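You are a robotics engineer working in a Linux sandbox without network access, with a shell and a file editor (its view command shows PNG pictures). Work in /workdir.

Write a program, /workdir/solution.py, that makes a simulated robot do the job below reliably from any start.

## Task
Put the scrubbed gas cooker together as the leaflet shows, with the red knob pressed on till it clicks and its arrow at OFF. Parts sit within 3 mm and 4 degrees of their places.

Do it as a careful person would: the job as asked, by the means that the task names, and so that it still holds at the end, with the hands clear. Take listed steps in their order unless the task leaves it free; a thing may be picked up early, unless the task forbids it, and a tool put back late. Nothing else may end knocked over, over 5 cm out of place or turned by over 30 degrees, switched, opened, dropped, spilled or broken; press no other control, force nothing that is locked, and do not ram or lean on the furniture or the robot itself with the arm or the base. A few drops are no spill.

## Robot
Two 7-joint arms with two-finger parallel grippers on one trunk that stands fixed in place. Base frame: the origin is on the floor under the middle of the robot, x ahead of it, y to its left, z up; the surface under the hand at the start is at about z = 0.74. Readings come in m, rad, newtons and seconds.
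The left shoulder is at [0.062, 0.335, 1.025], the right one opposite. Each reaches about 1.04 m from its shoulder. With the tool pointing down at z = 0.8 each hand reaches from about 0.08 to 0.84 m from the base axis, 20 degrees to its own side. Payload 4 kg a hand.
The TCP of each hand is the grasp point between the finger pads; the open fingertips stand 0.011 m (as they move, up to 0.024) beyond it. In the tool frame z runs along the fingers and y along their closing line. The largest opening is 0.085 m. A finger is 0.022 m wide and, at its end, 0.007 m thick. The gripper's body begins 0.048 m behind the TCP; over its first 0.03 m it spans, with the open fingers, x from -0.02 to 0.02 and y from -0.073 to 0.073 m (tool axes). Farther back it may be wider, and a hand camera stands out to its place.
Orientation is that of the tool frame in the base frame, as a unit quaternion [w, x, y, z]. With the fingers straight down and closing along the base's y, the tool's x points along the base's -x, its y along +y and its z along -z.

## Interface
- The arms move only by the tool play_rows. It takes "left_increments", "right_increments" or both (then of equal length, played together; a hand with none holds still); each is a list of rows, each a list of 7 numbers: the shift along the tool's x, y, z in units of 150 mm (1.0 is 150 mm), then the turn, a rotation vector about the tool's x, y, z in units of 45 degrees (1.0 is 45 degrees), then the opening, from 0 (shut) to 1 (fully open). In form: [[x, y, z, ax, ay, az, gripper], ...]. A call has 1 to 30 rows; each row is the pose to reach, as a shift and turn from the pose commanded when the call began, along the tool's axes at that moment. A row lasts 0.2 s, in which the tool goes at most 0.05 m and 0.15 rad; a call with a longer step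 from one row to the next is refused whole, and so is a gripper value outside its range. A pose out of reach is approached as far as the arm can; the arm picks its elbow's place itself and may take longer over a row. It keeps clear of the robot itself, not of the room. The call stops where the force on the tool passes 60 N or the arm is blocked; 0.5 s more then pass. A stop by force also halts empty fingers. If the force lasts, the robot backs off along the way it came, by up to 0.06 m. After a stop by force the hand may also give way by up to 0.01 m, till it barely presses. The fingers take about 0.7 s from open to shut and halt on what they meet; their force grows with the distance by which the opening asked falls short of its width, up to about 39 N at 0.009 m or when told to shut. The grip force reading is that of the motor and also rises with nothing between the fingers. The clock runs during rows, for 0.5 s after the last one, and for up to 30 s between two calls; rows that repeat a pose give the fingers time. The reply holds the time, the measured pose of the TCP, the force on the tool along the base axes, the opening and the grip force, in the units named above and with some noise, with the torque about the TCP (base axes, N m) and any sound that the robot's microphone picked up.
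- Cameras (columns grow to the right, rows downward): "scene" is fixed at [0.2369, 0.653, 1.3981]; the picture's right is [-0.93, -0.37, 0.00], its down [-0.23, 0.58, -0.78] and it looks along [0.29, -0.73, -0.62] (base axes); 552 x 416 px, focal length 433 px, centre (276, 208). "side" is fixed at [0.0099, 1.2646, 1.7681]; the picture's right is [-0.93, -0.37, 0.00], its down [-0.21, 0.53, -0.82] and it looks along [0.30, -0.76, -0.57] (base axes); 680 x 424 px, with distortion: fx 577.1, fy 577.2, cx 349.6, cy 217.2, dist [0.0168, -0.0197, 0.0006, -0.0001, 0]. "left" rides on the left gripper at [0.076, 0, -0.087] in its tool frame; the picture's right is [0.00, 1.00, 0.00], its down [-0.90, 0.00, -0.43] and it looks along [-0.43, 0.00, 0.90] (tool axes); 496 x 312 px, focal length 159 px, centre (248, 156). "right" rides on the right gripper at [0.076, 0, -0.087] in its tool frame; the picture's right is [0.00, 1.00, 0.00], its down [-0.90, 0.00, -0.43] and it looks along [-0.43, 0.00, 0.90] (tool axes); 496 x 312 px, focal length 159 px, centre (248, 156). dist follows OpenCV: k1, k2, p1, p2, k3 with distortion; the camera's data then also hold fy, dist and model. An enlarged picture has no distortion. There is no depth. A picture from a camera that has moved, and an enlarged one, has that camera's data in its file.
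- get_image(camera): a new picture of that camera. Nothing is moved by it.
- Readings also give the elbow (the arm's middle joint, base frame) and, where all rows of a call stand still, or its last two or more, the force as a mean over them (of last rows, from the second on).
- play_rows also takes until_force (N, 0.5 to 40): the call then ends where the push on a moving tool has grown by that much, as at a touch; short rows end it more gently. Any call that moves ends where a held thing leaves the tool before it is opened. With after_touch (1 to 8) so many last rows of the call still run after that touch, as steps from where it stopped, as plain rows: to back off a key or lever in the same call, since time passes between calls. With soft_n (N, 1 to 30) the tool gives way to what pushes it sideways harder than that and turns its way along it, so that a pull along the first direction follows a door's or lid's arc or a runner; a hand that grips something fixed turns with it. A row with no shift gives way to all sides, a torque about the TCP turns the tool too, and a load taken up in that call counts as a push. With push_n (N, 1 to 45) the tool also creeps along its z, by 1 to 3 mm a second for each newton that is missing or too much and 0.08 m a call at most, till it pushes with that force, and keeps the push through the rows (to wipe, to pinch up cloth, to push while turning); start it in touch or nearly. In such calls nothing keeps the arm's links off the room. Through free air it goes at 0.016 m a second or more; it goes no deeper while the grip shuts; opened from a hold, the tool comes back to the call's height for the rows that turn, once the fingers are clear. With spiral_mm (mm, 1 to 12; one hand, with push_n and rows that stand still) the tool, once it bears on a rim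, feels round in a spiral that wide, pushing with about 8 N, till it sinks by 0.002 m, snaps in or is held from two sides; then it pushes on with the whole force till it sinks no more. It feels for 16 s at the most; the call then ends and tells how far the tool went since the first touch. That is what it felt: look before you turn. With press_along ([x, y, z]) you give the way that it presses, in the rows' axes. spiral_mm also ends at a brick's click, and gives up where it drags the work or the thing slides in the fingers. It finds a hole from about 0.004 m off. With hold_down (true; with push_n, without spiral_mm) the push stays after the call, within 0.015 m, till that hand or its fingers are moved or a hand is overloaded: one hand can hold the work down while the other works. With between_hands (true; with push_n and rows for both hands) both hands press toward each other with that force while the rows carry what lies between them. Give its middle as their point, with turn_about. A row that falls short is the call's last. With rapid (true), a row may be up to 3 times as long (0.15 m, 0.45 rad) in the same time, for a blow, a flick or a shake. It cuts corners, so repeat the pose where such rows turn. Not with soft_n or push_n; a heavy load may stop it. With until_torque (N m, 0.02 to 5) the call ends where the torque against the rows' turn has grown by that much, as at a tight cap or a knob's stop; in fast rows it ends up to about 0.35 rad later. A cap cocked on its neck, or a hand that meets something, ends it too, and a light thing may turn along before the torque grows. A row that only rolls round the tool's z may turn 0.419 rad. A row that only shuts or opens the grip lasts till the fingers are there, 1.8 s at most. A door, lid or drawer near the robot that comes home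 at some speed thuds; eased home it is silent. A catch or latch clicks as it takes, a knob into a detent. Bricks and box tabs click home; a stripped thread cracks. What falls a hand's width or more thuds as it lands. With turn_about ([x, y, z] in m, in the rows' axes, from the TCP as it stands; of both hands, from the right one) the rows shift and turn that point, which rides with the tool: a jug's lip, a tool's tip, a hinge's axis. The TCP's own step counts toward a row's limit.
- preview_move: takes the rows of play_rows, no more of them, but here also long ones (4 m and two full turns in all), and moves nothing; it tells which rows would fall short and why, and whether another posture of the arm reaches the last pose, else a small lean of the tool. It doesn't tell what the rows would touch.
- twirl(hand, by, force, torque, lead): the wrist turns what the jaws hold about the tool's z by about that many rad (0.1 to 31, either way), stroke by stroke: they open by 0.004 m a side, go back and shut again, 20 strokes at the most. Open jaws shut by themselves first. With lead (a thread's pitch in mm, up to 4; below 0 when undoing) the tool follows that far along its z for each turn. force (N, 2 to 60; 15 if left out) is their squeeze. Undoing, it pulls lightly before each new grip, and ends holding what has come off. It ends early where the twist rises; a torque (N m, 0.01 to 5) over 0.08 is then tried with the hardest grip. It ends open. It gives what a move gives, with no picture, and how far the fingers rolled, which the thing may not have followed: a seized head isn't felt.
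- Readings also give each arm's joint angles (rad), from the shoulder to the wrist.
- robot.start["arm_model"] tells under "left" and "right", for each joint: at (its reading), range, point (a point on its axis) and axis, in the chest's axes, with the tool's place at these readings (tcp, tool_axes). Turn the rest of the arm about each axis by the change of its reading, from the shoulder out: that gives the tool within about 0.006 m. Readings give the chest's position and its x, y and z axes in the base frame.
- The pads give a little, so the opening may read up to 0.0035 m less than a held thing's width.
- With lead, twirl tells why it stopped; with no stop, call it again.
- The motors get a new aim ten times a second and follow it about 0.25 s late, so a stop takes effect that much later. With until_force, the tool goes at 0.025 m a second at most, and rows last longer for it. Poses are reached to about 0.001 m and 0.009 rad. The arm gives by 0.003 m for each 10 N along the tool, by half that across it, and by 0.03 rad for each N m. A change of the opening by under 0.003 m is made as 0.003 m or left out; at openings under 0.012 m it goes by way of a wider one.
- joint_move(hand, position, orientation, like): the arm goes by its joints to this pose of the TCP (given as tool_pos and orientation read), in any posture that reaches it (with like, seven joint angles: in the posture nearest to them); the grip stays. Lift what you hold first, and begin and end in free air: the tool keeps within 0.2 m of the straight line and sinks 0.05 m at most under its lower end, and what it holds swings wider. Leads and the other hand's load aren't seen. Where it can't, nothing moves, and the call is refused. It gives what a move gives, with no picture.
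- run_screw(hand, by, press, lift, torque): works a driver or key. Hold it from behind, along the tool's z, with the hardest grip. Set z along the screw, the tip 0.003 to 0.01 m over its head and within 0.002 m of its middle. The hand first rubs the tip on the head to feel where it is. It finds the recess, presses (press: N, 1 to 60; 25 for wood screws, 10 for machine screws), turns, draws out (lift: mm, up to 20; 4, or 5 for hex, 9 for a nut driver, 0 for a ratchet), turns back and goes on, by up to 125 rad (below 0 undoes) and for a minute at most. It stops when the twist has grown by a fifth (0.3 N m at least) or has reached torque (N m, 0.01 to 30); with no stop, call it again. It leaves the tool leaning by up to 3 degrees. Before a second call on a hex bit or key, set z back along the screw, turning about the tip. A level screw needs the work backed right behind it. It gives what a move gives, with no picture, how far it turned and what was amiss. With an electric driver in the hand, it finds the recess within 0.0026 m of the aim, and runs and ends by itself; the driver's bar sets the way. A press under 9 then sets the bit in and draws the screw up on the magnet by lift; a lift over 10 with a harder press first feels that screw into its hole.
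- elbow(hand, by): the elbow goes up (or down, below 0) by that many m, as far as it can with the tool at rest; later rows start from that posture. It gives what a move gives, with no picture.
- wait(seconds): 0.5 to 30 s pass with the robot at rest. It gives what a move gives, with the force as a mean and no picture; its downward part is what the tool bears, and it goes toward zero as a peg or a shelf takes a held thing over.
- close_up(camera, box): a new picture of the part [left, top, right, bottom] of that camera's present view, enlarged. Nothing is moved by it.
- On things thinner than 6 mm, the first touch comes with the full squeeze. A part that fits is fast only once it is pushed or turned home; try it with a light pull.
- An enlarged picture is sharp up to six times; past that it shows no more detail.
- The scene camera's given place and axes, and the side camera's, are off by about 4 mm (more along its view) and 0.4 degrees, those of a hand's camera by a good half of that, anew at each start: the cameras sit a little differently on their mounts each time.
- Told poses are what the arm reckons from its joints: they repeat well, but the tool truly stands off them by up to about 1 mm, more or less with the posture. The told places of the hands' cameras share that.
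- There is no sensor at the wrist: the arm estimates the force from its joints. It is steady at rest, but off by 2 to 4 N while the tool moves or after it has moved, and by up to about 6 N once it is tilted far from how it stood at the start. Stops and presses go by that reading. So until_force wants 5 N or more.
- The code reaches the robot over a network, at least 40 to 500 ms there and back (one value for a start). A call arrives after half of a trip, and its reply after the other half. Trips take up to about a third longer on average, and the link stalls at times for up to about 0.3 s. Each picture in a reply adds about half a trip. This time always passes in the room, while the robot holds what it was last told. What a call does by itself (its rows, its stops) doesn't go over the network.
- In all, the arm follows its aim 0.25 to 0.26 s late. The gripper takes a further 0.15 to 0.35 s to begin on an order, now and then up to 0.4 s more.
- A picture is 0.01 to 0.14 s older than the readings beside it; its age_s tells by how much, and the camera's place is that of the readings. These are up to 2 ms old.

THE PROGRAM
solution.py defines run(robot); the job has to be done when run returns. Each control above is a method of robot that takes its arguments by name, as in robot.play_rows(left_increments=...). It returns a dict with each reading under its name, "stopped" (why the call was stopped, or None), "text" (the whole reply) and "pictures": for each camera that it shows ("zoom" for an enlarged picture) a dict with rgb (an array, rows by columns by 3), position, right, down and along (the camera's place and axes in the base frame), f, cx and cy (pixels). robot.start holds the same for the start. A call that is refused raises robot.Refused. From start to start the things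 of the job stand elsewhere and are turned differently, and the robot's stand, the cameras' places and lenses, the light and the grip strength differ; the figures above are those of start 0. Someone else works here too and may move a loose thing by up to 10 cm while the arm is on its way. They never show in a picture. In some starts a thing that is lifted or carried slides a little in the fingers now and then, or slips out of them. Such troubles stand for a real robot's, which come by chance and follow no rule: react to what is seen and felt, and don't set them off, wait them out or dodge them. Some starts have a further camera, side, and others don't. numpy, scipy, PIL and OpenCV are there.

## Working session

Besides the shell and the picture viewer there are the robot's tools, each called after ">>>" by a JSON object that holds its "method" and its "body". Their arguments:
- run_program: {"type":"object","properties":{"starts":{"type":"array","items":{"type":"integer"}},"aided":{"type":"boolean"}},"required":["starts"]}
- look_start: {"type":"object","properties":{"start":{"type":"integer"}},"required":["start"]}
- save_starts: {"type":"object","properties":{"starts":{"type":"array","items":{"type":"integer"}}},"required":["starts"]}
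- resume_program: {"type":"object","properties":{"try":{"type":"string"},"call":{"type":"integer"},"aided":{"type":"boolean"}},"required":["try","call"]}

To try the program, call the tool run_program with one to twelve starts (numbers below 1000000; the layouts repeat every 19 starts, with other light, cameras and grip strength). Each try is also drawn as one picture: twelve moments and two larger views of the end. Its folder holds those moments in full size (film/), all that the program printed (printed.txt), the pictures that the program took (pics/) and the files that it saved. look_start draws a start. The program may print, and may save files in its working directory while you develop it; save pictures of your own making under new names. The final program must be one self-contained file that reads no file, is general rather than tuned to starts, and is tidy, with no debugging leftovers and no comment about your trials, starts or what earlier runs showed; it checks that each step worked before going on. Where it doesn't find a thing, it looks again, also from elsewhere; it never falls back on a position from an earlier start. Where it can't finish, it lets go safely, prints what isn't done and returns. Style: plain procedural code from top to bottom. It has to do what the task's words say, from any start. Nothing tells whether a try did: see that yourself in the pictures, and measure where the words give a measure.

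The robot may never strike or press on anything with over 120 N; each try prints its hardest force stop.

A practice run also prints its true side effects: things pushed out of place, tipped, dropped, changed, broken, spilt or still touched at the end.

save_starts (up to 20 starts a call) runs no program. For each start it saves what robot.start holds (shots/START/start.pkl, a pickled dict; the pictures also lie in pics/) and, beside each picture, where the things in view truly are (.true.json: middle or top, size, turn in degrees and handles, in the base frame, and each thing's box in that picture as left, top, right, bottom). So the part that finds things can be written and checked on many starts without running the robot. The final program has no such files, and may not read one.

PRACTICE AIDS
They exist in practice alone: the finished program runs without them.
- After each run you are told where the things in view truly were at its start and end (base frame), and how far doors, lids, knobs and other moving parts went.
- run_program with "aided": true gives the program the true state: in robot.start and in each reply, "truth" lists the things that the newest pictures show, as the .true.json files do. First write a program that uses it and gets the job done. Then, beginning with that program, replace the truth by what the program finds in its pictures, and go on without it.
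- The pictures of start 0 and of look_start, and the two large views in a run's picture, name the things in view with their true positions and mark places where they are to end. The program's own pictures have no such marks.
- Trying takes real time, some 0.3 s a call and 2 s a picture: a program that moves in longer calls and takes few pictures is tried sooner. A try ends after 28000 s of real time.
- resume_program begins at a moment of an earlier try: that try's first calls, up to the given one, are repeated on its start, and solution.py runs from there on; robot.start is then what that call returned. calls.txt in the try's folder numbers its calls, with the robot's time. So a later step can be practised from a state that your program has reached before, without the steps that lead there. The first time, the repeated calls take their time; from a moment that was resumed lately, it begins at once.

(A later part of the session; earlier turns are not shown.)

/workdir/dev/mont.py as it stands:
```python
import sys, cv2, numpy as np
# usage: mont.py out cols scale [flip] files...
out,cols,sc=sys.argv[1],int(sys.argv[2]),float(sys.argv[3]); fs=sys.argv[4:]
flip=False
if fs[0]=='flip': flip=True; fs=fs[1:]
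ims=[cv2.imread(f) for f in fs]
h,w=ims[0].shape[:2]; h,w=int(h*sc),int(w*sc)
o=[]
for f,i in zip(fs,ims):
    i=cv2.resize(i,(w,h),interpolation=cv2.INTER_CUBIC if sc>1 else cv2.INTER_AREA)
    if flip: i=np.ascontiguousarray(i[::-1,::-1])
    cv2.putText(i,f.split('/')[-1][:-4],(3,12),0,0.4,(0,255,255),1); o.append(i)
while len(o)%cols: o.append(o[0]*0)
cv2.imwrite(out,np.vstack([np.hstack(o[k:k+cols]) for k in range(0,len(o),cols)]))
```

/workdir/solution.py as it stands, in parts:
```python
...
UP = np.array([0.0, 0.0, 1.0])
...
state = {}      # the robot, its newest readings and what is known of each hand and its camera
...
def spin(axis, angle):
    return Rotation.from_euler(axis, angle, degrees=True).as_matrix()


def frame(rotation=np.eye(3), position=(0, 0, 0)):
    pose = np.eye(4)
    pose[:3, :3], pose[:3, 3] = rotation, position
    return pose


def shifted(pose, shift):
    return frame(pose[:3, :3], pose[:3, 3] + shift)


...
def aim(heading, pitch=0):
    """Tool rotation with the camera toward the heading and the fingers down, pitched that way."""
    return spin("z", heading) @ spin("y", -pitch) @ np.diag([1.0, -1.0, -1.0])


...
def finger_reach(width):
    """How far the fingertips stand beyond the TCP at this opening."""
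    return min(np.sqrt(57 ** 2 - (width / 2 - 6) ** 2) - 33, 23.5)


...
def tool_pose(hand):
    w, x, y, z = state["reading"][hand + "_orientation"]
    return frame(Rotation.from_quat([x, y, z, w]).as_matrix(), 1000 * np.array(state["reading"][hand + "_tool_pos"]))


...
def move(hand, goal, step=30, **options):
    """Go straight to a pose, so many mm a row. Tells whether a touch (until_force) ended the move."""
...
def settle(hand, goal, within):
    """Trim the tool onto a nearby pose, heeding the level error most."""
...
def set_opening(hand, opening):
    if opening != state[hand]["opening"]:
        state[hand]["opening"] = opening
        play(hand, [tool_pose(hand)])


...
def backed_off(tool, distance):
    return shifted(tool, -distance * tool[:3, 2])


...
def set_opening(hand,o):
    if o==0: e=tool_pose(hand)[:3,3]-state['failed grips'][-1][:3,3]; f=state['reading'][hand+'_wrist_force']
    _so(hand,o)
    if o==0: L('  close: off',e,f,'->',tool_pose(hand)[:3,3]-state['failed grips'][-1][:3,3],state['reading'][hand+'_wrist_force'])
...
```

>>> {"method": "run_program", "body": {"starts": [0,17], "aided": true}}

```text
start 0: the program ran to its end; ended at 743 s after 479 calls; force stops 0; side effects: none; picture: runs/010_start0/film.png
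truly, at the start (base frame, m): small cooker body middle [0.58, -0.112, 0.782], turned -86.0 degrees; drip dish middle [0.67, -0.375, 0.751], turned -90.0 degrees; mixing tube middle [0.615, -0.51, 0.772], turned -90.0 degrees; brass flame ring middle [0.354, -0.47, 0.749], turned -149.0 degrees; burner cap middle [0.541, -0.355, 0.752], turned -90.0 degrees; black pot stand middle [0.629, 0.165, 0.778], turned -78.0 degrees; tea pan ring middle [0.505, 0.279, 0.749], turned -78.0 degrees; red flame knob middle [0.5, 0.147, 0.757], turned -8.0 degrees; right cooker tray middle [0.635, -0.425, 0.745], turned -90.0 degrees; left cooker tray middle [0.592, 0.207, 0.745], turned -78.0 degrees
truly, at the end (base frame, m): small cooker body middle [0.556, -0.13, 0.782], turned -89.0 degrees; drip dish middle [0.574, -0.129, 0.819], turned -102.0 degrees; mixing tube middle [0.572, -0.13, 0.81], turned -58.0 degrees; brass flame ring middle [0.571, -0.13, 0.842], turned -85.0 degrees; burner cap middle [0.57, -0.13, 0.852], turned -63.0 degrees; black pot stand middle [0.575, -0.129, 0.846], turned -90.0 degrees; tea pan ring middle [0.574, -0.129, 0.875], turned 29.0 degrees; red flame knob middle [0.446, -0.209, 0.825], turned -87.0 degrees; right cooker tray middle [0.635, -0.425, 0.745], turned -90.0 degrees; left cooker tray middle [0.592, 0.207, 0.745], turned -78.0 degrees
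red knob: the body is no longer where it was
red knob: the body is no longer where it was
red knob: the body is no longer where it was
Not in place: red knob

start 17: the program ran to its end; ended at 272 s after 159 calls; force stops 1, the hardest at 60 N; side effects: stove support is still touched; picture: runs/010_start17/film.png
truly, at the start (base frame, m): small cooker body middle [0.708, -0.086, 0.782], turned 87.0 degrees; drip dish middle [0.82, -0.325, 0.751], turned -90.0 degrees; mixing tube middle [0.765, -0.46, 0.772], turned -90.0 degrees; brass flame ring middle [0.6, -0.41, 0.749], turned -58.0 degrees; burner cap middle [0.691, -0.305, 0.752], turned -90.0 degrees; black pot stand middle [0.804, 0.205, 0.778], turned -88.0 degrees; tea pan ring middle [0.702, 0.338, 0.749], turned -88.0 degrees; red flame knob middle [0.674, 0.209, 0.757], turned -18.0 degrees
truly, at the end (base frame, m): small cooker body middle [0.704, -0.121, 0.782], turned 97.0 degrees; drip dish middle [0.689, -0.124, 0.819], turned -7.0 degrees; mixing tube middle [0.688, -0.122, 0.81], turned -38.0 degrees; brass flame ring middle [0.689, -0.121, 0.842], turned 4.0 degrees; burner cap middle [0.689, -0.121, 0.852], turned -40.0 degrees; black pot stand middle [0.758, 0.259, 0.831], turned -133.0 degrees; tea pan ring middle [0.703, 0.338, 0.749], turned -88.0 degrees; red flame knob middle [0.674, 0.209, 0.757], turned -18.0 degrees; left cooker tray middle [0.775, 0.252, 0.745], turned -88.0 degrees; small gas cooker leaflet middle [1.027, -0.053, 0.873], turned -90.0 degrees
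pot stand: the pot stand does not sit in the fingers as it should
pot stand: the left arm was stopped on its way
pot stand: the left arm was stopped on its way
pot stand: the left arm was stopped on its way
pot stand: the left arm was stopped on its way
pot stand: the left arm was stopped on its way
pot stand: the left arm was stopped on its way
pot stand: the left arm was stopped on its way
CRASH  * UP))
    ~~~~~~^^^^^^^^^^^^^^^^^^^^^^^^^^^^^^
  File "solution.py", line 606, in travel
    move(hand, last, step)
    ~~~~^^^^^^^^^^^^^^^^^^
  File "solution.py", line 562, in move
    raise RuntimeError(f"the {hand} arm was stopped on its way")
RuntimeError: the left arm was stopped on its way
```

```bash
cd /workdir; grep -n -E "close:|TRUTH|STOP|!!|real|plan_grip|lower_into|is_seated" runs/010_start0/log.txt | grep -v "False_, array" | cut -c1-200 | head -70
```

```text
18:  58.1 #20 plan_grip ['drip dish'] ('right', 'heading 60 lean 27', 'clutter 0.22')
21:  66.8    #25 TRUTH MOVED drip dish [0.67, -0.375, 0.751] -> [0.669, -0.37, 0.751] yaw -90.0 -87.0 tilt 0
22:  68.2   close: off [-0.5 -0.1  0.4] [-2.0, -0.6, 0.2] -> [-0.5 -0.8  1. ] [-0.1, -0.4, 1.8]
29:  83.9 #36 lower_into_seat ['right'] (np.True_, 'height 1.4', 'off', array([0.2, 0.1]))
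34:  94.8 #43 is_seated ['drip dish'] (True, array([ 1.2,  0.8, -1.6]), 'tilt 0.0')
39: 100.4 #47 plan_grip ['mixing tube'] ('right', 'heading -15 lean 0', 'clutter 0.00')
42: 111.0   close: off [ 0.3 -0.4 -0.2] [-0.4, 0.8, 0.5] -> [-0.  -0.5 -0.1] [-0.8, 1.3, 0.5]
49: 133.9 #68 lower_into_seat ['right'] (np.True_, 'height 1.3', 'off', array([-0.1, -0.3]))
54: 143.5 #75 is_seated ['mixing tube'] (True, array([0.8, 0.2, 1.5]), 'tilt 0.0')
59: 149.8 #79 plan_grip ['brass flame ring'] ('right', 'heading -45 lean 0', 'clutter 0.00')
62: 160.6   close: off [ 0.1  0.3 -0.2] [-1.7, 0.9, 0.4] -> [ 0.2 -0.   0.2] [-1.6, 0.5, 0.0]
69: 178.5 #97 lower_into_seat ['right'] (np.True_, 'height -0.3', 'off', array([0.6, 0.4]))
74: 187.5 #104 is_seated ['brass flame ring'] (True, array([-0.1, -0.3, -0.1]), 'tilt 0.0')
79: 193.4 #108 plan_grip ['burner cap'] ('right', 'heading -15 lean 5', 'clutter 0.00')
82: 203.0   close: off [ 0.2 -0.2 -0.5] [-0.2, 0.7, -0.4] -> [ 0.1 -0.4 -0.3] [-0.1, 0.5, -0.3]
89: 216.9    #127 play_rows {'until_force': 8} STOP: stopped in row 10 (right hand): the force on the tool changed by as much as was asked; the commanded [] [[-1.3, 0.5, 0.9]]
90: 219.8 #127 lower_into_seat ['right'] (np.True_, 'height 2.2', 'off', array([ 0.1, -0.5]))
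96: 228.6 #134 plan_grip ['burner cap'] ('right', 'heading 19 lean 5', 'clutter 0.00')
99: 238.0   close: off [ 0.1 -0.5  0.2] [-1.4, 1.3, 1.0] -> [ 0.2 -0.5  0.5] [-1.5, 1.1, 0.8]
106: 253.5 #154 lower_into_seat ['right'] (np.True_, 'height 0.6', 'off', array([ 0.3, -0.7]))
112: 262.6 #161 plan_grip ['burner cap'] ('right', 'heading 19 lean 5', 'clutter 0.00')
115: 271.2   close: off [-0.3 -0.1 -0.3] [-0.4, 1.2, 0.6] -> [-0.4 -0.   0.3] [-0.3, 1.1, 0.4]
122: 286.7 #180 lower_into_seat ['right'] (np.True_, 'height 0.8', 'off', array([-0.2,  0.2]))
127: 296.1 #187 is_seated ['burner cap'] (True, array([0.4, 0.2, 2. ]), 'tilt 0.0')
132: 305.1 #192 plan_grip ['pot stand'] ('left', 'heading -33 lean 10', 'clutter 0.00')
135: 317.8   close: off [-0.2 -0.7 -0.1] [-0.1, -1.6, -0.8] -> [-0.1  0.  -0. ] [0.2, -0.5, -0.1]
142: 332.9    #212 play_rows {'until_force': 8} STOP: stopped in row 11 (left hand): the force on the tool changed by as much as was asked; the commanded  [] [[3.1, -3.5, -0.8]]
143: 336.2 #212 lower_into_seat ['left'] (np.True_, 'height 1.8', 'off', array([ 2.2, -0.4]))
148: 347.2 #219 is_seated ['pot stand'] (np.True_, array([ 2.3, -0.5,  0.7]), 'tilt 0.0')
153: 355.4 #224 plan_grip ['tea pan ring'] ('left', 'heading -138 lean 10', 'clutter 0.12')
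156: 372.4   close: off [-0.  -0.4  0.3] [0.5, -1.0, 1.6] -> [-0.3 -0.4  0.4] [0.0, -1.0, 3.0]
163: 393.2 #247 lower_into_seat ['left'] (np.True_, 'height 0.1', 'off', array([0.8, 0.2]))
168: 404.2 #254 is_seated ['tea pan ring'] (np.True_, array([0.8, 0. , 0.4]), 'tilt 0.0')
173: 410.4 #258 plan_grip ['red knob'] ('right', 'heading 81 lean 10', 'clutter 0.00')
176: 426.0   close: off [-0.  -0.7 -0.1] [0.2, 0.5, 1.5] -> [ 0.1 -0.7  0.2] [-0.1, 0.7, 1.5]
183: 442.6    #280 play_rows {'until_force': 8} STOP: stopped in row 10 (right hand): the force on the tool changed by as much as was asked; the commanded [] [[-0.2, 0.5, 2.5]]
184: 445.6    #281 play_rows {'push_n': 25, 'spiral_mm': 3} STOP: stopped in row 10 (right hand): it sank and bears again, or is held from two sides; the commanded po ['heard: snap'] [[1.8, 2.1, -0.4]
185: 455.9 #281 lower_into_seat ['right'] (True, 'height 1.3', 'off', array([ 0.3, -3.7]))
191: 464.8 #288 plan_grip ['red knob'] ('right', 'heading 3 lean 0', 'clutter 0.00')
194: 476.2   close: off [0.2 0.3 0.5] [-0.3, 0.5, 0.7] -> [ 0.6 -2.   0.8] [0.6, -1.9, 1.0]
197: 476.2    #297 TRUTH MOVED small cooker body [0.579, -0.114, 0.782] -> [0.574, -0.116, 0.791] yaw -85.0 -86.0 tilt 4
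198: 476.2    #297 TRUTH MOVED drip dish [0.595, -0.111, 0.819] -> [0.592, -0.112, 0.827] yaw -99.0 -100.0 tilt 4
199: 476.2    #297 TRUTH MOVED mixing tube [0.596, -0.112, 0.81] -> [0.593, -0.113, 0.819] yaw -55.0 -56.0 tilt 4
200: 476.2    #297 TRUTH MOVED brass flame ring [0.595, -0.112, 0.842] -> [0.594, -0.112, 0.85] yaw -83.0 -84.0 tilt 4
201: 476.2    #297 TRUTH MOVED burner cap [0.595, -0.112, 0.852] -> [0.595, -0.111, 0.86] yaw -58.0 -59.0 tilt 4
202: 476.2    #297 TRUTH MOVED black pot stand [0.592, -0.11, 0.846] -> [0.591, -0.109, 0.854] yaw -85.0 -86.0 tilt 4
203: 476.2    #297 TRUTH MOVED tea pan ring [0.593, -0.109, 0.875] -> [0.593, -0.108, 0.883] yaw 35.0 34.0 tilt 4
204: 477.5    #298 TRUTH MOVED small cooker body [0.574, -0.116, 0.791] -> [0.573, -0.116, 0.782] yaw -86.0 -86.0 tilt 0
205: 477.5    #298 TRUTH MOVED drip dish [0.592, -0.112, 0.827] -> [0.59, -0.114, 0.819] yaw -100.0 -99.0 tilt 0
206: 477.5    #298 TRUTH MOVED mixing tube [0.593, -0.113, 0.819] -> [0.59, -0.115, 0.81] yaw -56.0 -55.0 tilt 0
207: 477.5    #298 TRUTH MOVED brass flame ring [0.594, -0.112, 0.85] -> [0.59, -0.115, 0.842] yaw -84.0 -82.0 tilt 0
208: 477.5    #298 TRUTH MOVED burner cap [0.595, -0.111, 0.86] -> [0.59, -0.115, 0.852] yaw -59.0 -59.0 tilt 0
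209: 477.5    #298 TRUTH MOVED black pot stand [0.591, -0.109, 0.854] -> [0.59, -0.112, 0.846] yaw -86.0 -86.0 tilt 0
210: 477.5    #298 TRUTH MOVED tea pan ring [0.593, -0.108, 0.883] -> [0.591, -0.112, 0.875] yaw 34.0 34.0 tilt 0
211: 477.5    #298 play_rows {} STOP:  ['heard: pop'] [[-0.3, -0.7, 1.2]]
216: 486.5    #308 play_rows {'until_force': 8} STOP: stopped in row 10 (right hand): the force on the tool changed by as much as was asked; the commanded [] [[-1.7, -0.5, 1.4]]
217: 489.5    #309 play_rows {'push_n': 25, 'spiral_mm': 3} STOP: stopped in row 10 (right hand): it sank and bears again, or is held from two sides; the commanded po ['heard: snap'] [[1.1, 2.2, -1.2]
218: 499.9 #309 lower_into_seat ['right'] (True, 'height 1.9', 'off', array([-0.2, -2.1]))
224: 509.7 #316 plan_grip ['red knob'] ('right', 'heading 4 lean 0', 'clutter 0.00')
227: 518.0   close: off [-0.2  0.   0.9] [0.4, 0.7, -0.3] -> [ 0.  -1.7  0.7] [-0.8, -1.2, 1.1]
230: 518.0    #322 TRUTH MOVED small cooker body [0.572, -0.117, 0.782] -> [0.569, -0.118, 0.782] yaw -86.0 -86.0 tilt 0
231: 518.0    #322 TRUTH MOVED drip dish [0.589, -0.115, 0.819] -> [0.586, -0.116, 0.819] yaw -99.0 -99.0 tilt 0
232: 518.0    #322 TRUTH MOVED mixing tube [0.589, -0.116, 0.81] -> [0.586, -0.117, 0.81] yaw -55.0 -56.0 tilt 0
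233: 518.0    #322 TRUTH MOVED brass flame ring [0.589, -0.116, 0.842] -> [0.586, -0.117, 0.842] yaw -82.0 -84.0 tilt 0
234: 518.0    #322 TRUTH MOVED burner cap [0.589, -0.116, 0.852] -> [0.586, -0.117, 0.852] yaw -58.0 -61.0 tilt 0
235: 518.0    #322 TRUTH MOVED black pot stand [0.59, -0.113, 0.846] -> [0.587, -0.115, 0.846] yaw -86.0 -87.0 tilt 0
236: 518.0    #322 play_rows {} STOP:  ['heard: pop'] [[-0.8, 0.2, -0.4]]
241: 530.2    #335 play_rows {'until_force': 8} STOP: stopped in row 10 (right hand): the force on the tool changed by as much as was asked; the commanded [] [[-0.7, 0.4, 1.3]]
242: 533.1    #336 play_rows {'push_n': 25, 'spiral_mm': 3} STOP: stopped in row 10 (right hand): it sank and bears again, or is held from two sides; the commanded po ['heard: snap'] [[1.0, 1.8, 1.2]]
243: 543.5 #336 lower_into_seat ['right'] (True, 'height 2.0', 'off', array([-0. , -3.2]))
```

View /workdir/runs/010_start17/film.png

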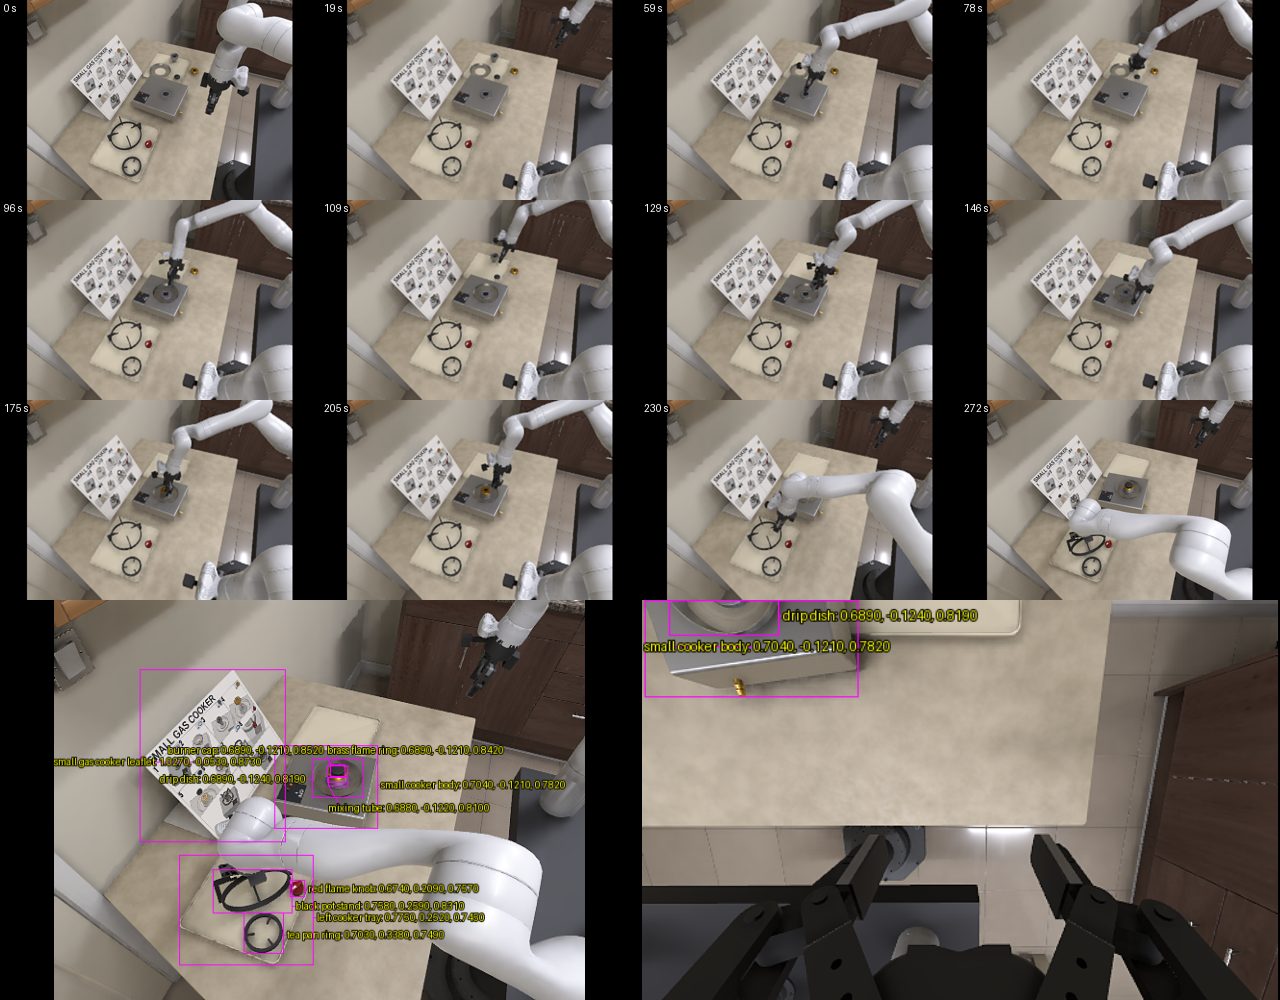

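```bash
cd /workdir && sed -n 173,191p runs/010_start0/log.txt | cut -c1-200; sed -n 89,96p runs/010_start0/log.txt | cut -c1-200; sed -n 135,143p runs/010_start0/log.txt | cut -c1-200; tail -1 runs/010_start0/log.txt; echo; grep -n -E "close:|STOP|!!|real|plan_grip|lower_into|TRUTH MOVED (drip|small)" runs/010_start17/log.txt | cut -c1-200 | head -32;  grep -n -A8 "plan_grip \['pot" runs/010_start17/log.txt | cut -c1-200 | head -12; tail -22 runs/010_start17/calls.txt | cut -c1-200
```

```text
 410.4 #258 plan_grip ['red knob'] ('right', 'heading 81 lean 10', 'clutter 0.00')
 419.2   fit#66 pick_up right red knob q=0.86 [499.7 148.  756.7] moved [-1.   2.9 -0. ] 0.3 tilt 0.0 err [-0.3  1.  -0.3] yaw -0.5 ttilt 0
 422.0 #264 settle ['right'] [0.3 0.  0.4]
 426.0   close: off [-0.  -0.7 -0.1] [0.2, 0.5, 1.5] -> [ 0.1 -0.7  0.2] [-0.1, 0.7, 1.5]
 426.0 #266 pick_up ['red knob'] width 10.1
 426.0 #266 staging_pose ['right'] [ 0.   0.  21.7]
 433.8   fit#67 measure_load right red knob q=0.92 [ 467.4 -193.7  843.7] moved [-0.5  1.3  0. ] 0.5 tilt 0.5 err [ 1.4  1.3 -0.3] yaw -0.6 ttilt 0
 433.8   fit#68 measure_guide right body q=1.00 [ 597.5 -109.   780.2] moved [ 7.6 -0.1  1.2] 0.0 tilt 0.0 err [-0.   1.8 -1.6] yaw 0.3 ttilt 0
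 438.1   fit#69 measure_load right red knob q=0.91 [ 475.4 -195.1  844.1] moved [ 0.2 -0.1 -0.6] 0.2 tilt 0.5 err [ 1.4  1.9 -0.9] yaw -0.5 ttilt 0
 442.6 #279 settle ['right'] [-0.4  0.3 -0.7]
 442.6    #280 play_rows {'until_force': 8} STOP: stopped in row 10 (right hand): the force on the tool changed by as much as was asked; the commanded [] [[-0.2, 0.5, 2.5]]
 445.6    #281 play_rows {'push_n': 25, 'spiral_mm': 3} STOP: stopped in row 10 (right hand): it sank and bears again, or is held from two sides; the commanded po ['heard: snap'] [[1.8, 2.1, -0.4]]
 455.9 #281 lower_into_seat ['right'] (True, 'height 1.3', 'off', array([ 0.3, -3.7]))
 459.5 #283 put_in_place ['right'] 
 462.8   fit#70 inspect right red knob q=0.89 [ 476.5 -199.1  826. ] moved [-1.1 -1.6  2.6] 3.2 tilt 0.5 err [1.5 1.9 1. ] yaw -0.6 ttilt 0
 464.8   fit#71 inspect right red knob q=0.95 [ 475.7 -198.8  825.7] moved [-0.7  0.4 -0.3] 0.6 tilt 0.4 err [0.7 2.2 0.7] yaw -0.6 ttilt 0
 464.8 #288 locate ['red knob'] 
 464.8 #288 is_seated ['red knob'] (np.False_, array([ 0.6, -3.4,  2.4]), 'tilt 0.0')
 464.8 #288 plan_grip ['red knob'] ('right', 'heading 3 lean 0', 'clutter 0.00')
 216.9    #127 play_rows {'until_force': 8} STOP: stopped in row 10 (right hand): the force on the tool changed by as much as was asked; the commanded [] [[-1.3, 0.5, 0.9]]
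 219.8 #127 lower_into_seat ['right'] (np.True_, 'height 2.2', 'off', array([ 0.1, -0.5]))
 223.5 #129 put_in_place ['right'] 
 226.6   fit#34 inspect right burner cap q=0.98 [ 597.7 -109.7  851.1] moved [-1.2 -1.1  1.8] 0.8 tilt 0.8 err [ 1.7  1.3 -0.9] yaw -0.0 ttilt 0
 228.6   fit#35 inspect right burner cap q=0.75 [ 597.2 -108.4  853.7] moved [-0.5  1.4  2.6] 2.4 tilt 2.3 err [1.2 2.6 1.7] yaw -0.0 ttilt 0
 228.6 #134 locate ['burner cap'] 
 228.6 #134 is_seated ['burner cap'] (np.False_, array([ 0.6, -0.4,  3.1]), 'tilt 0.0')
 228.6 #134 plan_grip ['burner cap'] ('right', 'heading 19 lean 5', 'clutter 0.00')
 317.8   close: off [-0.2 -0.7 -0.1] [-0.1, -1.6, -0.8] -> [-0.1  0.  -0. ] [0.2, -0.5, -0.1]
 317.8 #200 pick_up ['pot stand'] width 4.9
 317.8 #200 staging_pose ['left'] [ 0.  0. 24.]
 325.9   fit#51 measure_load left pot stand q=0.83 [ 595.9 -109.2  869.3] moved [-0.9 -1.1 -0.1] 0.2 tilt 0.3 err [-0.1 -2.2 -0.7] yaw 0.2 ttilt 0
 325.9   fit#52 measure_guide left brass flame ring q=0.51 [ 590.8 -109.3  841.1] moved [-6.2 -0.8 -0.6] 0.0 tilt 0.0 err [-5.2  0.7 -0.9] yaw 0.0 ttilt 0
 328.3   fit#53 measure_load left pot stand q=0.85 [ 591.1 -108.9  868.1] moved [0.4 0.3 0.4] 0.3 tilt 0.2 err [ 0.1 -1.9  0.1] yaw 0.3 ttilt 0
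 332.9 #211 settle ['left'] [-0.7 -0.9  0.7]
 332.9    #212 play_rows {'until_force': 8} STOP: stopped in row 11 (left hand): the force on the tool changed by as much as was asked; the commanded  [] [[3.1, -3.5, -0.8]]
 336.2 #212 lower_into_seat ['left'] (np.True_, 'height 1.8', 'off', array([ 2.2, -0.4]))
 742.4 real 1191 s

20:  70.1 #25 plan_grip ['drip dish'] ('right', 'heading -75 lean 27', 'clutter 0.21')
23:  78.5   close: off [ 0.5  0.4 -0.5] [0.1, 1.1, -0.2] -> [ 0.7  0.2 -0.2] [1.2, 1.0, 0.5]
30:  94.8 #44 lower_into_seat ['right'] (np.True_, 'height -1.0', 'off', array([-0. ,  0.1]))
40: 111.2 #55 plan_grip ['mixing tube'] ('right', 'heading -15 lean 20', 'clutter 0.00')
43: 119.7   close: off [ 0.2 -0.1 -1. ] [1.0, 0.7, 0.1] -> [-0.   0.2 -0.7] [1.0, 0.6, 0.0]
50: 137.7 #71 lower_into_seat ['right'] (np.True_, 'height 0.6', 'off', array([0.8, 0.4]))
60: 151.0 #82 plan_grip ['brass flame ring'] ('right', 'heading -30 lean 10', 'clutter 0.03')
63: 159.3   close: off [-0.3  0.2  0.1] [-0.3, -0.8, 0.7] -> [-0.2  0.4  0.4] [-0.7, -0.8, 0.2]
70: 172.4 #97 lower_into_seat ['right'] (np.True_, 'height 0.7', 'off', array([0.7, 0.3]))
80: 188.4 #109 plan_grip ['burner cap'] ('right', 'heading -15 lean 10', 'clutter 0.01')
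83: 198.7   close: off [ 0.6 -0.   0. ] [-0.1, -0.2, 0.3] -> [ 0.7 -0.1  0.3] [-0.2, -0.4, 0.2]
90: 209.6    #126 play_rows {'until_force': 8} STOP: stopped in row 9 (right hand): the force on the tool changed by as much as was asked; the commanded  [] [[0.1, -0.1, 0.9]]
91: 212.5 #126 lower_into_seat ['right'] (np.True_, 'height 1.9', 'off', array([ 0.4, -0.4]))
101: 230.4 #138 plan_grip ['pot stand'] ('left', 'heading -44 lean 20', 'clutter 0.00')
104: 240.9   close: off [0.1 0.3 0.6] [-0.5, -0.8, -0.8] -> [0.1 0.6 0.5] [-0.3, -0.5, -0.6]
107: 244.2    #147 TRUTH MOVED small cooker body [0.708, -0.086, 0.782] -> [0.703, -0.115, 0.782] yaw 87.0 96.0 tilt 0
108: 244.2    #147 TRUTH MOVED drip dish [0.693, -0.086, 0.819] -> [0.688, -0.117, 0.819] yaw -17.0 -9.0 tilt 0
112: 247.8    #148 TRUTH MOVED small cooker body [0.703, -0.115, 0.782] -> [0.704, -0.121, 0.782] yaw 96.0 97.0 tilt 0
113: 247.8    #148 TRUTH MOVED drip dish [0.688, -0.117, 0.819] -> [0.689, -0.124, 0.819] yaw -9.0 -7.0 tilt 0
118: 249.1 !! #149 put_in_place the pot stand does not sit in the fingers as it should
119: 256.4    #152 play_rows {} STOP: stopped in row 8 (left hand): the force on the tool passed its limit at 60 N (the readings are from  [] [[-0.5, -1.9, -4.7]]
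120: 258.8 !! #152 clear_hands the left arm was stopped on its way
121: 258.8    #153 play_rows {} STOP: stopped in row 3 (left hand): the arm was blocked; the commanded pose is now the measured one [] [[0.6, -1.2, -0.7]]
122: 260.6 !! #153 clear_hands the left arm was stopped on its way
123: 260.6    #154 play_rows {} STOP: stopped in row 3 (left hand): the arm was blocked; the commanded pose is now the measured one [] [[-1.3, -1.1, -1.0]]
124: 262.4 !! #154 clear_hands the left arm was stopped on its way
125: 262.4    #155 play_rows {} STOP: stopped in row 3 (left hand): the arm was blocked; the commanded pose is now the measured one [] [[-1.0, -1.0, -0.2]]
126: 264.3 !! #155 clear_hands the left arm was stopped on its way
127: 264.3    #156 play_rows {} STOP: stopped in row 3 (left hand): the arm was blocked; the commanded pose is now the measured one [] [[-2.1, -0.9, 0.5]]
128: 266.1 !! #156 clear_hands the left arm was stopped on its way
129: 266.1    #157 play_rows {} STOP: stopped in row 3 (left hand): the arm was blocked; the commanded pose is now the measured one [] [[-2.1, -1.2, -1.5]]
130: 267.9 !! #157 clear_hands the left arm was stopped on its way
101: 230.4 #138 plan_grip ['pot stand'] ('left', 'heading -44 lean 20', 'clutter 0.00')
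102- 233.1   fit#39 pick_up left pot stand q=0.94 [803.5 203.7 777.5] moved [ 0.2 -0.1  0.1] 0.0 tilt 0.0 err [-0.5 -1.3 -0.5] yaw -0.5 ttilt 0
103- 237.2 #143 settle ['left'] [ 0.3 -0.2  0.2]
104- 240.9   close: off [0.1 0.3 0.6] [-0.5, -0.8, -0.8] -> [0.1 0.6 0.5] [-0.3, -0.5, -0.6]
105- 240.9 #145 pick_up ['pot stand'] width 4.8
106- 240.9 #145 staging_pose ['left'] [ 0.  0. 24.]
107- 244.2    #147 TRUTH MOVED small cooker body [0.708, -0.086, 0.782] -> [0.703, -0.115, 0.782] yaw 87.0 96.0 tilt 0
108- 244.2    #147 TRUTH MOVED drip dish [0.693, -0.086, 0.819] -> [0.688, -0.117, 0.819] yaw -17.0 -9.0 tilt 0
109- 244.2    #147 TRUTH MOVED mixing tube [0.692, -0.084, 0.81] -> [0.687, -0.115, 0.81] yaw -48.0 -39.0 tilt 0
138 230.6 s close_up
139 233.1 s play_rows
140 233.3 s close_up
141 235.4 s play_rows
142 236.3 s play_rows
143 237.2 s play_rows
144 239.4 s play_rows
145 240.9 s play_rows
146 244.2 s play_rows
147 247.8 s play_rows
148 249.1 s play_rows
149 249.3 s close_up
150 252.9 s play_rows
151 256.4 s play_rows
152 258.8 s play_rows
153 260.6 s play_rows
154 262.4 s play_rows
155 264.3 s play_rows
156 266.1 s play_rows
157 267.9 s play_rows
158 269.9 s play_rows
159 271.8 s play_rows
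```

```bash
cd /workdir && ls runs/010_start17/film | tail -8; python3 dev/mont.py dev/m.png 3 1 runs/010_start0/f0{52,35,51,55,54,59,60,61,62,63}.jpg runs/010_start17/f0{39,40}.jpg; sed -n 113,118p runs/010_start17/log.txt | cut -c1-200
```

```text
04_96s.png
05_109s.png
06_129s.png
07_146s.png
08_175s.png
09_205s.png
10_230s.png
11_272s.png
 247.8    #148 TRUTH MOVED drip dish [0.688, -0.117, 0.819] -> [0.689, -0.124, 0.819] yaw -9.0 -7.0 tilt 0
 247.8    #148 TRUTH MOVED mixing tube [0.687, -0.115, 0.81] -> [0.688, -0.122, 0.81] yaw -39.0 -38.0 tilt 0
 247.8    #148 TRUTH MOVED brass flame ring [0.688, -0.115, 0.842] -> [0.689, -0.121, 0.842] yaw 2.0 4.0 tilt 0
 247.8    #148 TRUTH MOVED burner cap [0.689, -0.114, 0.852] -> [0.689, -0.121, 0.852] yaw -42.0 -40.0 tilt 0
 249.1   fit#40 measure_load left pot stand q=0.18 [697.5 -88.4 869.5] moved [ 2.8 -4.4 -0.7] 2.7 tilt 2.5 err [ 74.5 -86.4  23.5] yaw -22.0 ttilt 117
 249.1 !! #149 put_in_place the pot stand does not sit in the fingers as it should
```

View /workdir/dev/m.png

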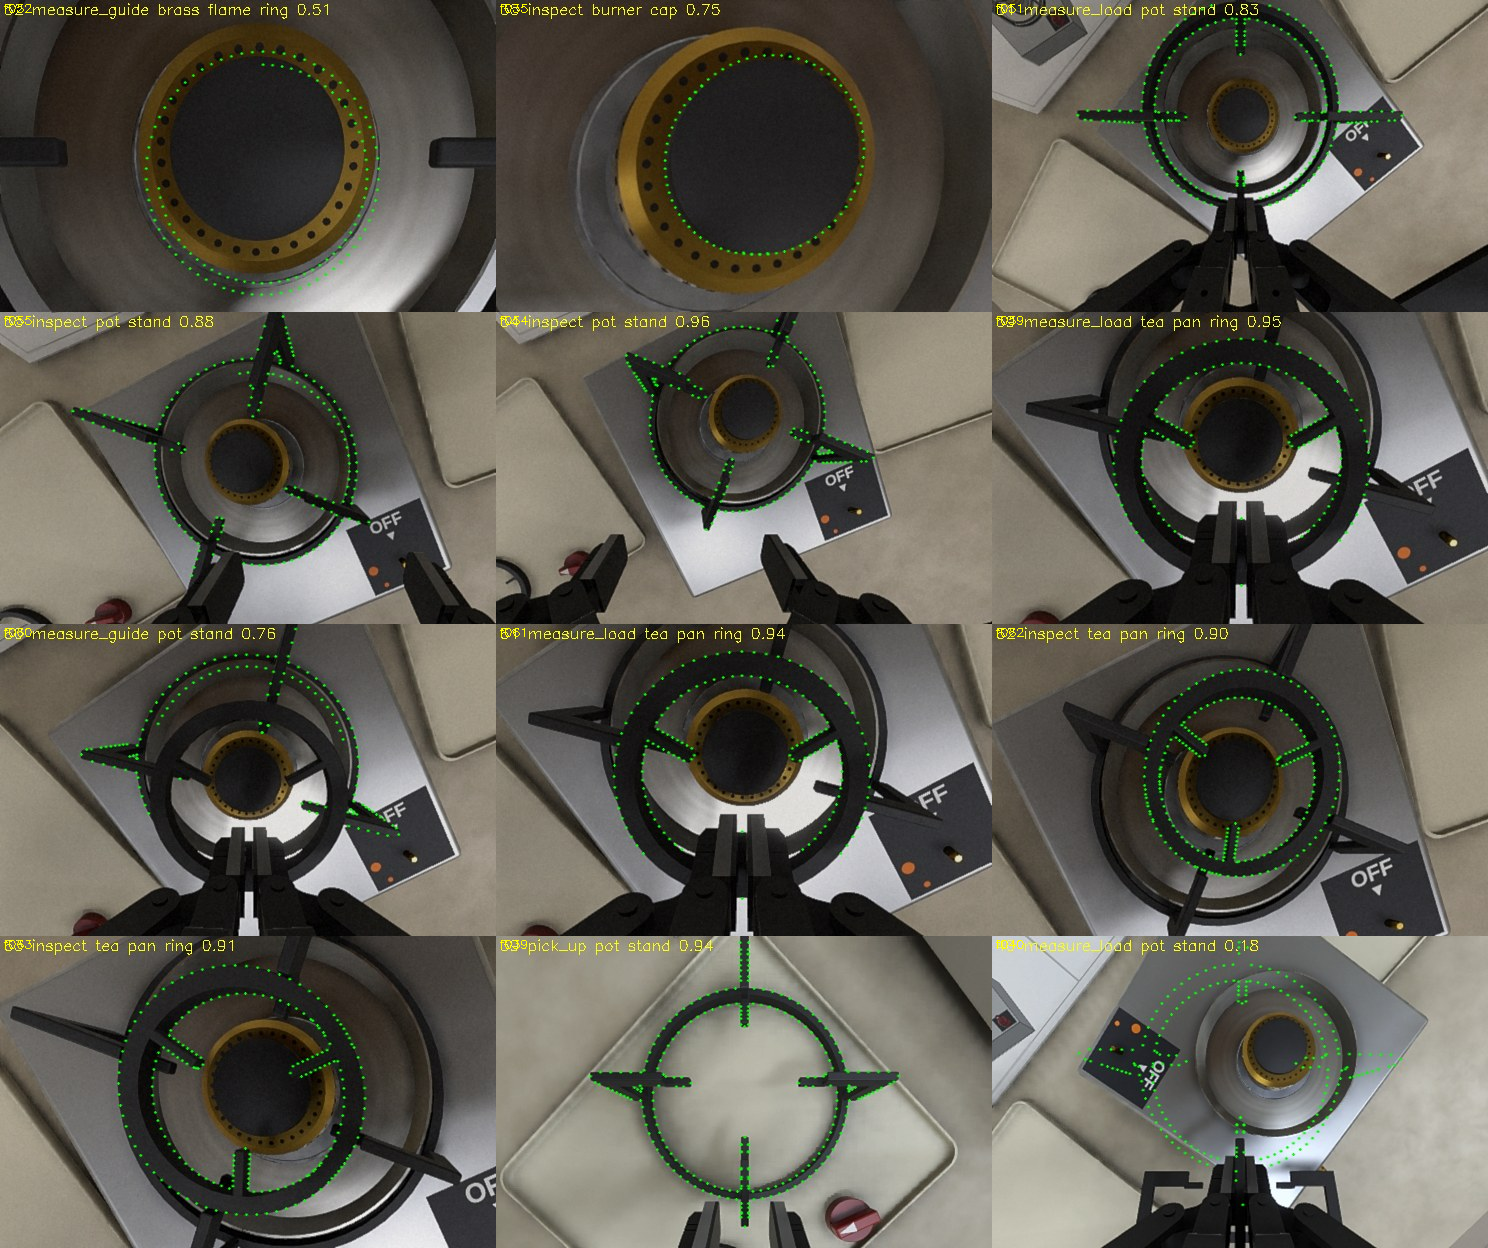

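```bash
cd /workdir && cat > dev/x_lift.py <<'E'
def T(tag):
    r=state['reading']; t=[x for x in r.get('truth',[]) if x['name']=='black pot stand']
    print(tag,round(r['time'],1),r['left_tool_pos'][2],r['left_wrist_force'],r['left_ft_torque'],r['left_width'],r['left_finger_force'],[(x['centre'],x['tilt']) for x in t],r['stopped'] or '')
def run(robot):
    state.update(robot=robot, reading=robot.start, fitted=[], clicked=False)
    state['left']={'opening':0,'load':None}
    T('start')
    for k in range(8):
        move('left',shifted(tool_pose('left'),(4 if k<3 else 15)*UP),5); T('up')
    state['reading']=robot.wait(seconds=5); T('wait')
    move('left',shifted(tool_pose('left'),(-100,0,0)),22); T('side')
E
cat src/[1-5]_*.py dev/x_lift.py > solution.py
```

```text
(no output)
```

>>> {"method": "resume_program", "body": {"try": "runs/010_start17", "call": 145, "aided": true}}

```text
start 17: the program ran to its end; ended at 260 s after 10 calls; force stops 0; side effects: stove support is still touched; picture: runs/011_start17/film.png
truly, at the start (base frame, m): small cooker body middle [0.708, -0.086, 0.782], turned 87.0 degrees; drip dish middle [0.82, -0.325, 0.751], turned -90.0 degrees; mixing tube middle [0.765, -0.46, 0.772], turned -90.0 degrees; brass flame ring middle [0.6, -0.41, 0.749], turned -58.0 degrees; burner cap middle [0.691, -0.305, 0.752], turned -90.0 degrees; black pot stand middle [0.804, 0.205, 0.778], turned -88.0 degrees; tea pan ring middle [0.702, 0.338, 0.749], turned -88.0 degrees; red flame knob middle [0.674, 0.209, 0.757], turned -18.0 degrees
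truly, at the end (base frame, m): small cooker body middle [0.708, -0.086, 0.782], turned 87.0 degrees; drip dish middle [0.693, -0.086, 0.819], turned -17.0 degrees; mixing tube middle [0.692, -0.084, 0.81], turned -48.0 degrees; brass flame ring middle [0.693, -0.084, 0.842], turned -6.0 degrees; burner cap middle [0.694, -0.084, 0.852], turned -50.0 degrees; black pot stand middle [0.676, 0.231, 0.829], turned -103.0 degrees; tea pan ring middle [0.702, 0.338, 0.749], turned -88.0 degrees; red flame knob middle [0.667, 0.222, 0.757], turned -34.0 degrees; left cooker tray middle [0.775, 0.252, 0.745], turned -88.0 degrees
start 240.9 0.8151 [-0.3, -0.5, -0.6] [-0.02, -0.24, 0.18] 0.0048 25.9 [([0.804, 0.205, 0.778], 0)] 
up 241.8 0.817 [-1.3, -1.5, -5.3] [0.23, -0.08, 0.09] 0.0048 25.8 [([0.803, 0.205, 0.779], 1)] 
up 242.7 0.8225 [-2.6, -1.7, -4.6] [0.29, -0.04, 0.1] 0.0048 25.8 [([0.802, 0.205, 0.782], 3)] 
up 244.6 0.8273 [-1.2, -0.9, -2.7] [-0.15, -0.25, 0.03] 0.0048 26.2 [([0.803, 0.205, 0.785], 5)] 
up 246.1 0.8418 [0.1, -1.3, -6.2] [-0.1, -0.14, -0.13] 0.0048 26.3 [([0.801, 0.207, 0.794], 12)] 
up 247.6 0.8566 [1.0, -1.2, -6.0] [-0.01, 0.17, 0.04] 0.0048 25.0 [([0.797, 0.21, 0.803], 19)] 
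up 249.1 0.8712 [0.7, -0.3, -4.5] [0.08, 0.21, -0.03] 0.0048 26.7 [([0.793, 0.214, 0.811], 28)] 
up 250.6 0.8868 [0.8, 0.2, -5.9] [-0.06, 0.3, -0.05] 0.0048 25.5 [([0.791, 0.215, 0.825], 29)] 
up 252.9 0.902 [-1.1, -0.3, -5.7] [0.1, -0.11, 0.01] 0.0048 26.1 [([0.79, 0.217, 0.839], 32)] 
wait 258.6 0.902 [-1.1, -0.3, -5.6] [0.1, -0.11, 0.01] 0.0048 26.3 [([0.788, 0.219, 0.836], 36)] 
side 260.2 0.9023 [1.3, -0.9, -5.2] [0.18, 0.12, 0.04] 0.0048 25.9 [([0.676, 0.231, 0.83], 54)]
```

```bash
cd /workdir && cat > dev/x_lift.py <<'E'
def T(tag):
    r=state['reading']; t=[x for x in r.get('truth',[]) if x['name']=='black pot stand']
    print(tag,r['left_tool_pos'][2],r['left_wrist_force'],r['left_width'],r['left_finger_force'],[(x['centre'],x['yaw'],x['tilt']) for x in t],(r['stopped'] or '')[:40])
def run(robot):
    state.update(robot=robot, reading=robot.start, fitted=[], clicked=False)
    state['left']={'opening':85,'load':None}
    for (r,z,w,o) in [(60.15,46,53.3,64),(66.9,59.3,39.8,50)]:
        t=[x for x in state['reading'].get('truth') or robot.get_image(camera='left')['truth'] if x['name']=='black pot stand'][0]
        P=frame(spin('z',t['yaw']+45),1000*np.array(t['centre'])-34*UP+(-0.5,-1.3,-0.5))
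        tool=P@frame(aim(0,20),(3,-r,z))@frame(position=-finger_reach(w)*UP)
        state['left']['opening']=o
        move('left',backed_off(tool,40)); settle('left',backed_off(tool,25),0.6); move('left',tool,3,until_force=8); T('at')
        set_opening('left',0); T('shut')
        for k in range(2):
            move('left',shifted(tool_pose('left'),15*UP),5); T('up')
        state['reading']=robot.wait(seconds=10); T('wait')
        for s in (-1,1,-1,1): move('left',shifted(tool_pose('left'),(60*s,0,0)),30)
        T('side'); robot.get_image(camera='left')
        move('left',tool,3,until_force=8); set_opening('left',o); move('left',backed_off(tool,40)); T('free')
E
cat src/[1-5]_*.py dev/x_lift.py > solution.py
```

```text
(no output)
```

>>> {"method": "resume_program", "body": {"try": "runs/010_start17", "call": 137, "aided": true}}

```text
start 17: the program ran to its end; ended at 300 s after 34 calls; force stops 0; side effects: none; picture: runs/012_start17/film.png
truly, at the start (base frame, m): small cooker body middle [0.708, -0.086, 0.782], turned 87.0 degrees; drip dish middle [0.82, -0.325, 0.751], turned -90.0 degrees; mixing tube middle [0.765, -0.46, 0.772], turned -90.0 degrees; brass flame ring middle [0.6, -0.41, 0.749], turned -58.0 degrees; burner cap middle [0.691, -0.305, 0.752], turned -90.0 degrees; black pot stand middle [0.804, 0.205, 0.778], turned -88.0 degrees; tea pan ring middle [0.702, 0.338, 0.749], turned -88.0 degrees; red flame knob middle [0.674, 0.209, 0.757], turned -18.0 degrees
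truly, at the end (base frame, m): small cooker body middle [0.708, -0.086, 0.782], turned 87.0 degrees; drip dish middle [0.693, -0.086, 0.819], turned -17.0 degrees; mixing tube middle [0.692, -0.084, 0.81], turned -48.0 degrees; brass flame ring middle [0.693, -0.084, 0.842], turned -6.0 degrees; burner cap middle [0.694, -0.084, 0.852], turned -50.0 degrees; black pot stand middle [0.805, 0.203, 0.778], turned -88.0 degrees; tea pan ring middle [0.702, 0.338, 0.749], turned -88.0 degrees; red flame knob middle [0.68, 0.209, 0.757], turned -30.0 degrees; left cooker tray middle [0.775, 0.252, 0.745], turned -88.0 degrees; small gas cooker leaflet middle [1.027, -0.053, 0.873], turned -90.0 degrees
at 0.8077 [-0.6, -0.8, -1.5] 0.0643 0.2 [([0.804, 0.205, 0.778], -88.0, 0)] 
shut 0.8079 [-0.8, -0.3, -0.7] 0.0541 27.9 [([0.804, 0.205, 0.778], -88.0, 0)] 
up 0.8225 [-1.3, -0.3, -5.2] 0.0541 28.2 [([0.803, 0.205, 0.792], -88.0, 0)] 
up 0.8381 [-0.5, -0.3, -8.0] 0.0541 27.2 [([0.804, 0.205, 0.808], -88.0, 0)] 
wait 0.8377 [-0.6, -0.4, -7.9] 0.0541 27.5 [([0.804, 0.205, 0.808], -88.0, 0)] 
side 0.838 [0.8, -0.3, -7.4] 0.0541 28.3 [([0.803, 0.204, 0.8], -88.0, 1)] 
free 0.8463 [0.4, 0.3, -2.1] 0.0649 0.1 [([0.804, 0.204, 0.778], -88.0, 0)] 
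at 0.8238 [0.9, 0.0, -1.8] 0.0507 0.1 [([0.804, 0.204, 0.778], -88.0, 0)] 
shut 0.8251 [-1.5, 0.9, 0.9] 0.0405 27.7 [([0.804, 0.204, 0.778], -88.0, 0)] 
up 0.8385 [-1.8, -2.0, -3.7] 0.0405 26.9 [([0.804, 0.203, 0.791], -88.0, 0)] 
up 0.8536 [-0.7, -1.4, -5.2] 0.0405 27.9 [([0.804, 0.202, 0.806], -88.0, 0)] 
wait 0.8532 [-0.8, -1.3, -5.1] 0.0405 28.2 [([0.804, 0.203, 0.806], -88.0, 0)] 
side 0.8539 [-0.8, 1.2, -2.5] 0.0408 27.7 [([0.801, 0.202, 0.798], -89.0, 4)] 
free 0.8614 [-0.6, -0.7, -2.0] 0.05 0.1 [([0.805, 0.203, 0.778], -88.0, 0)]
```

```bash
cd /workdir && cat > dev/x_lift.py <<'E'
def T(tag):
    r=state['reading']; t=[x for x in r.get('truth',[]) if x['name']=='black pot stand']
    print(tag,round(r['time']),r['left_width'],r['left_finger_force'],[((1000*(np.array(x['centre'])-r['left_tool_pos'])).round().tolist(),x['tilt']) for x in t],(r['stopped'] or '')[:40])
def run(robot):
    state.update(robot=robot, reading=robot.start, fitted=[], clicked=False)
    state['left']={'opening':85,'load':None}
    for (r,z,w,o) in [(60.15,42,53.3,62)]:
        t=[x for x in state['reading'].get('truth') or robot.get_image(camera='left')['truth'] if x['name']=='black pot stand'][0]
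        P=frame(spin('z',t['yaw']+45),1000*np.array(t['centre'])-34*UP+(-0.5,-1.3,-0.5))
        tool=P@frame(aim(0,20),(5,-r,z))@frame(position=-finger_reach(w)*UP)
        state['left']['opening']=o
        move('left',backed_off(tool,40)); settle('left',backed_off(tool,25),0.6); move('left',tool,3,until_force=8); T('at')
        set_opening('left',0); T('shut')
        move('left',shifted(tool_pose('left'),50*UP),10); T('up')
        for step in (8,15,22,30,45):
          for s in (-1,1,-1,1): move('left',shifted(tool_pose('left'),(60*s,0,0)),step); T('side%d'%step)
        robot.get_image(camera='left')
        move('left',tool,3,until_force=8); set_opening('left',o); move('left',backed_off(tool,40)); T('free')
E
cat src/[1-5]_*.py dev/x_lift.py > solution.py
```

```text
(no output)
```

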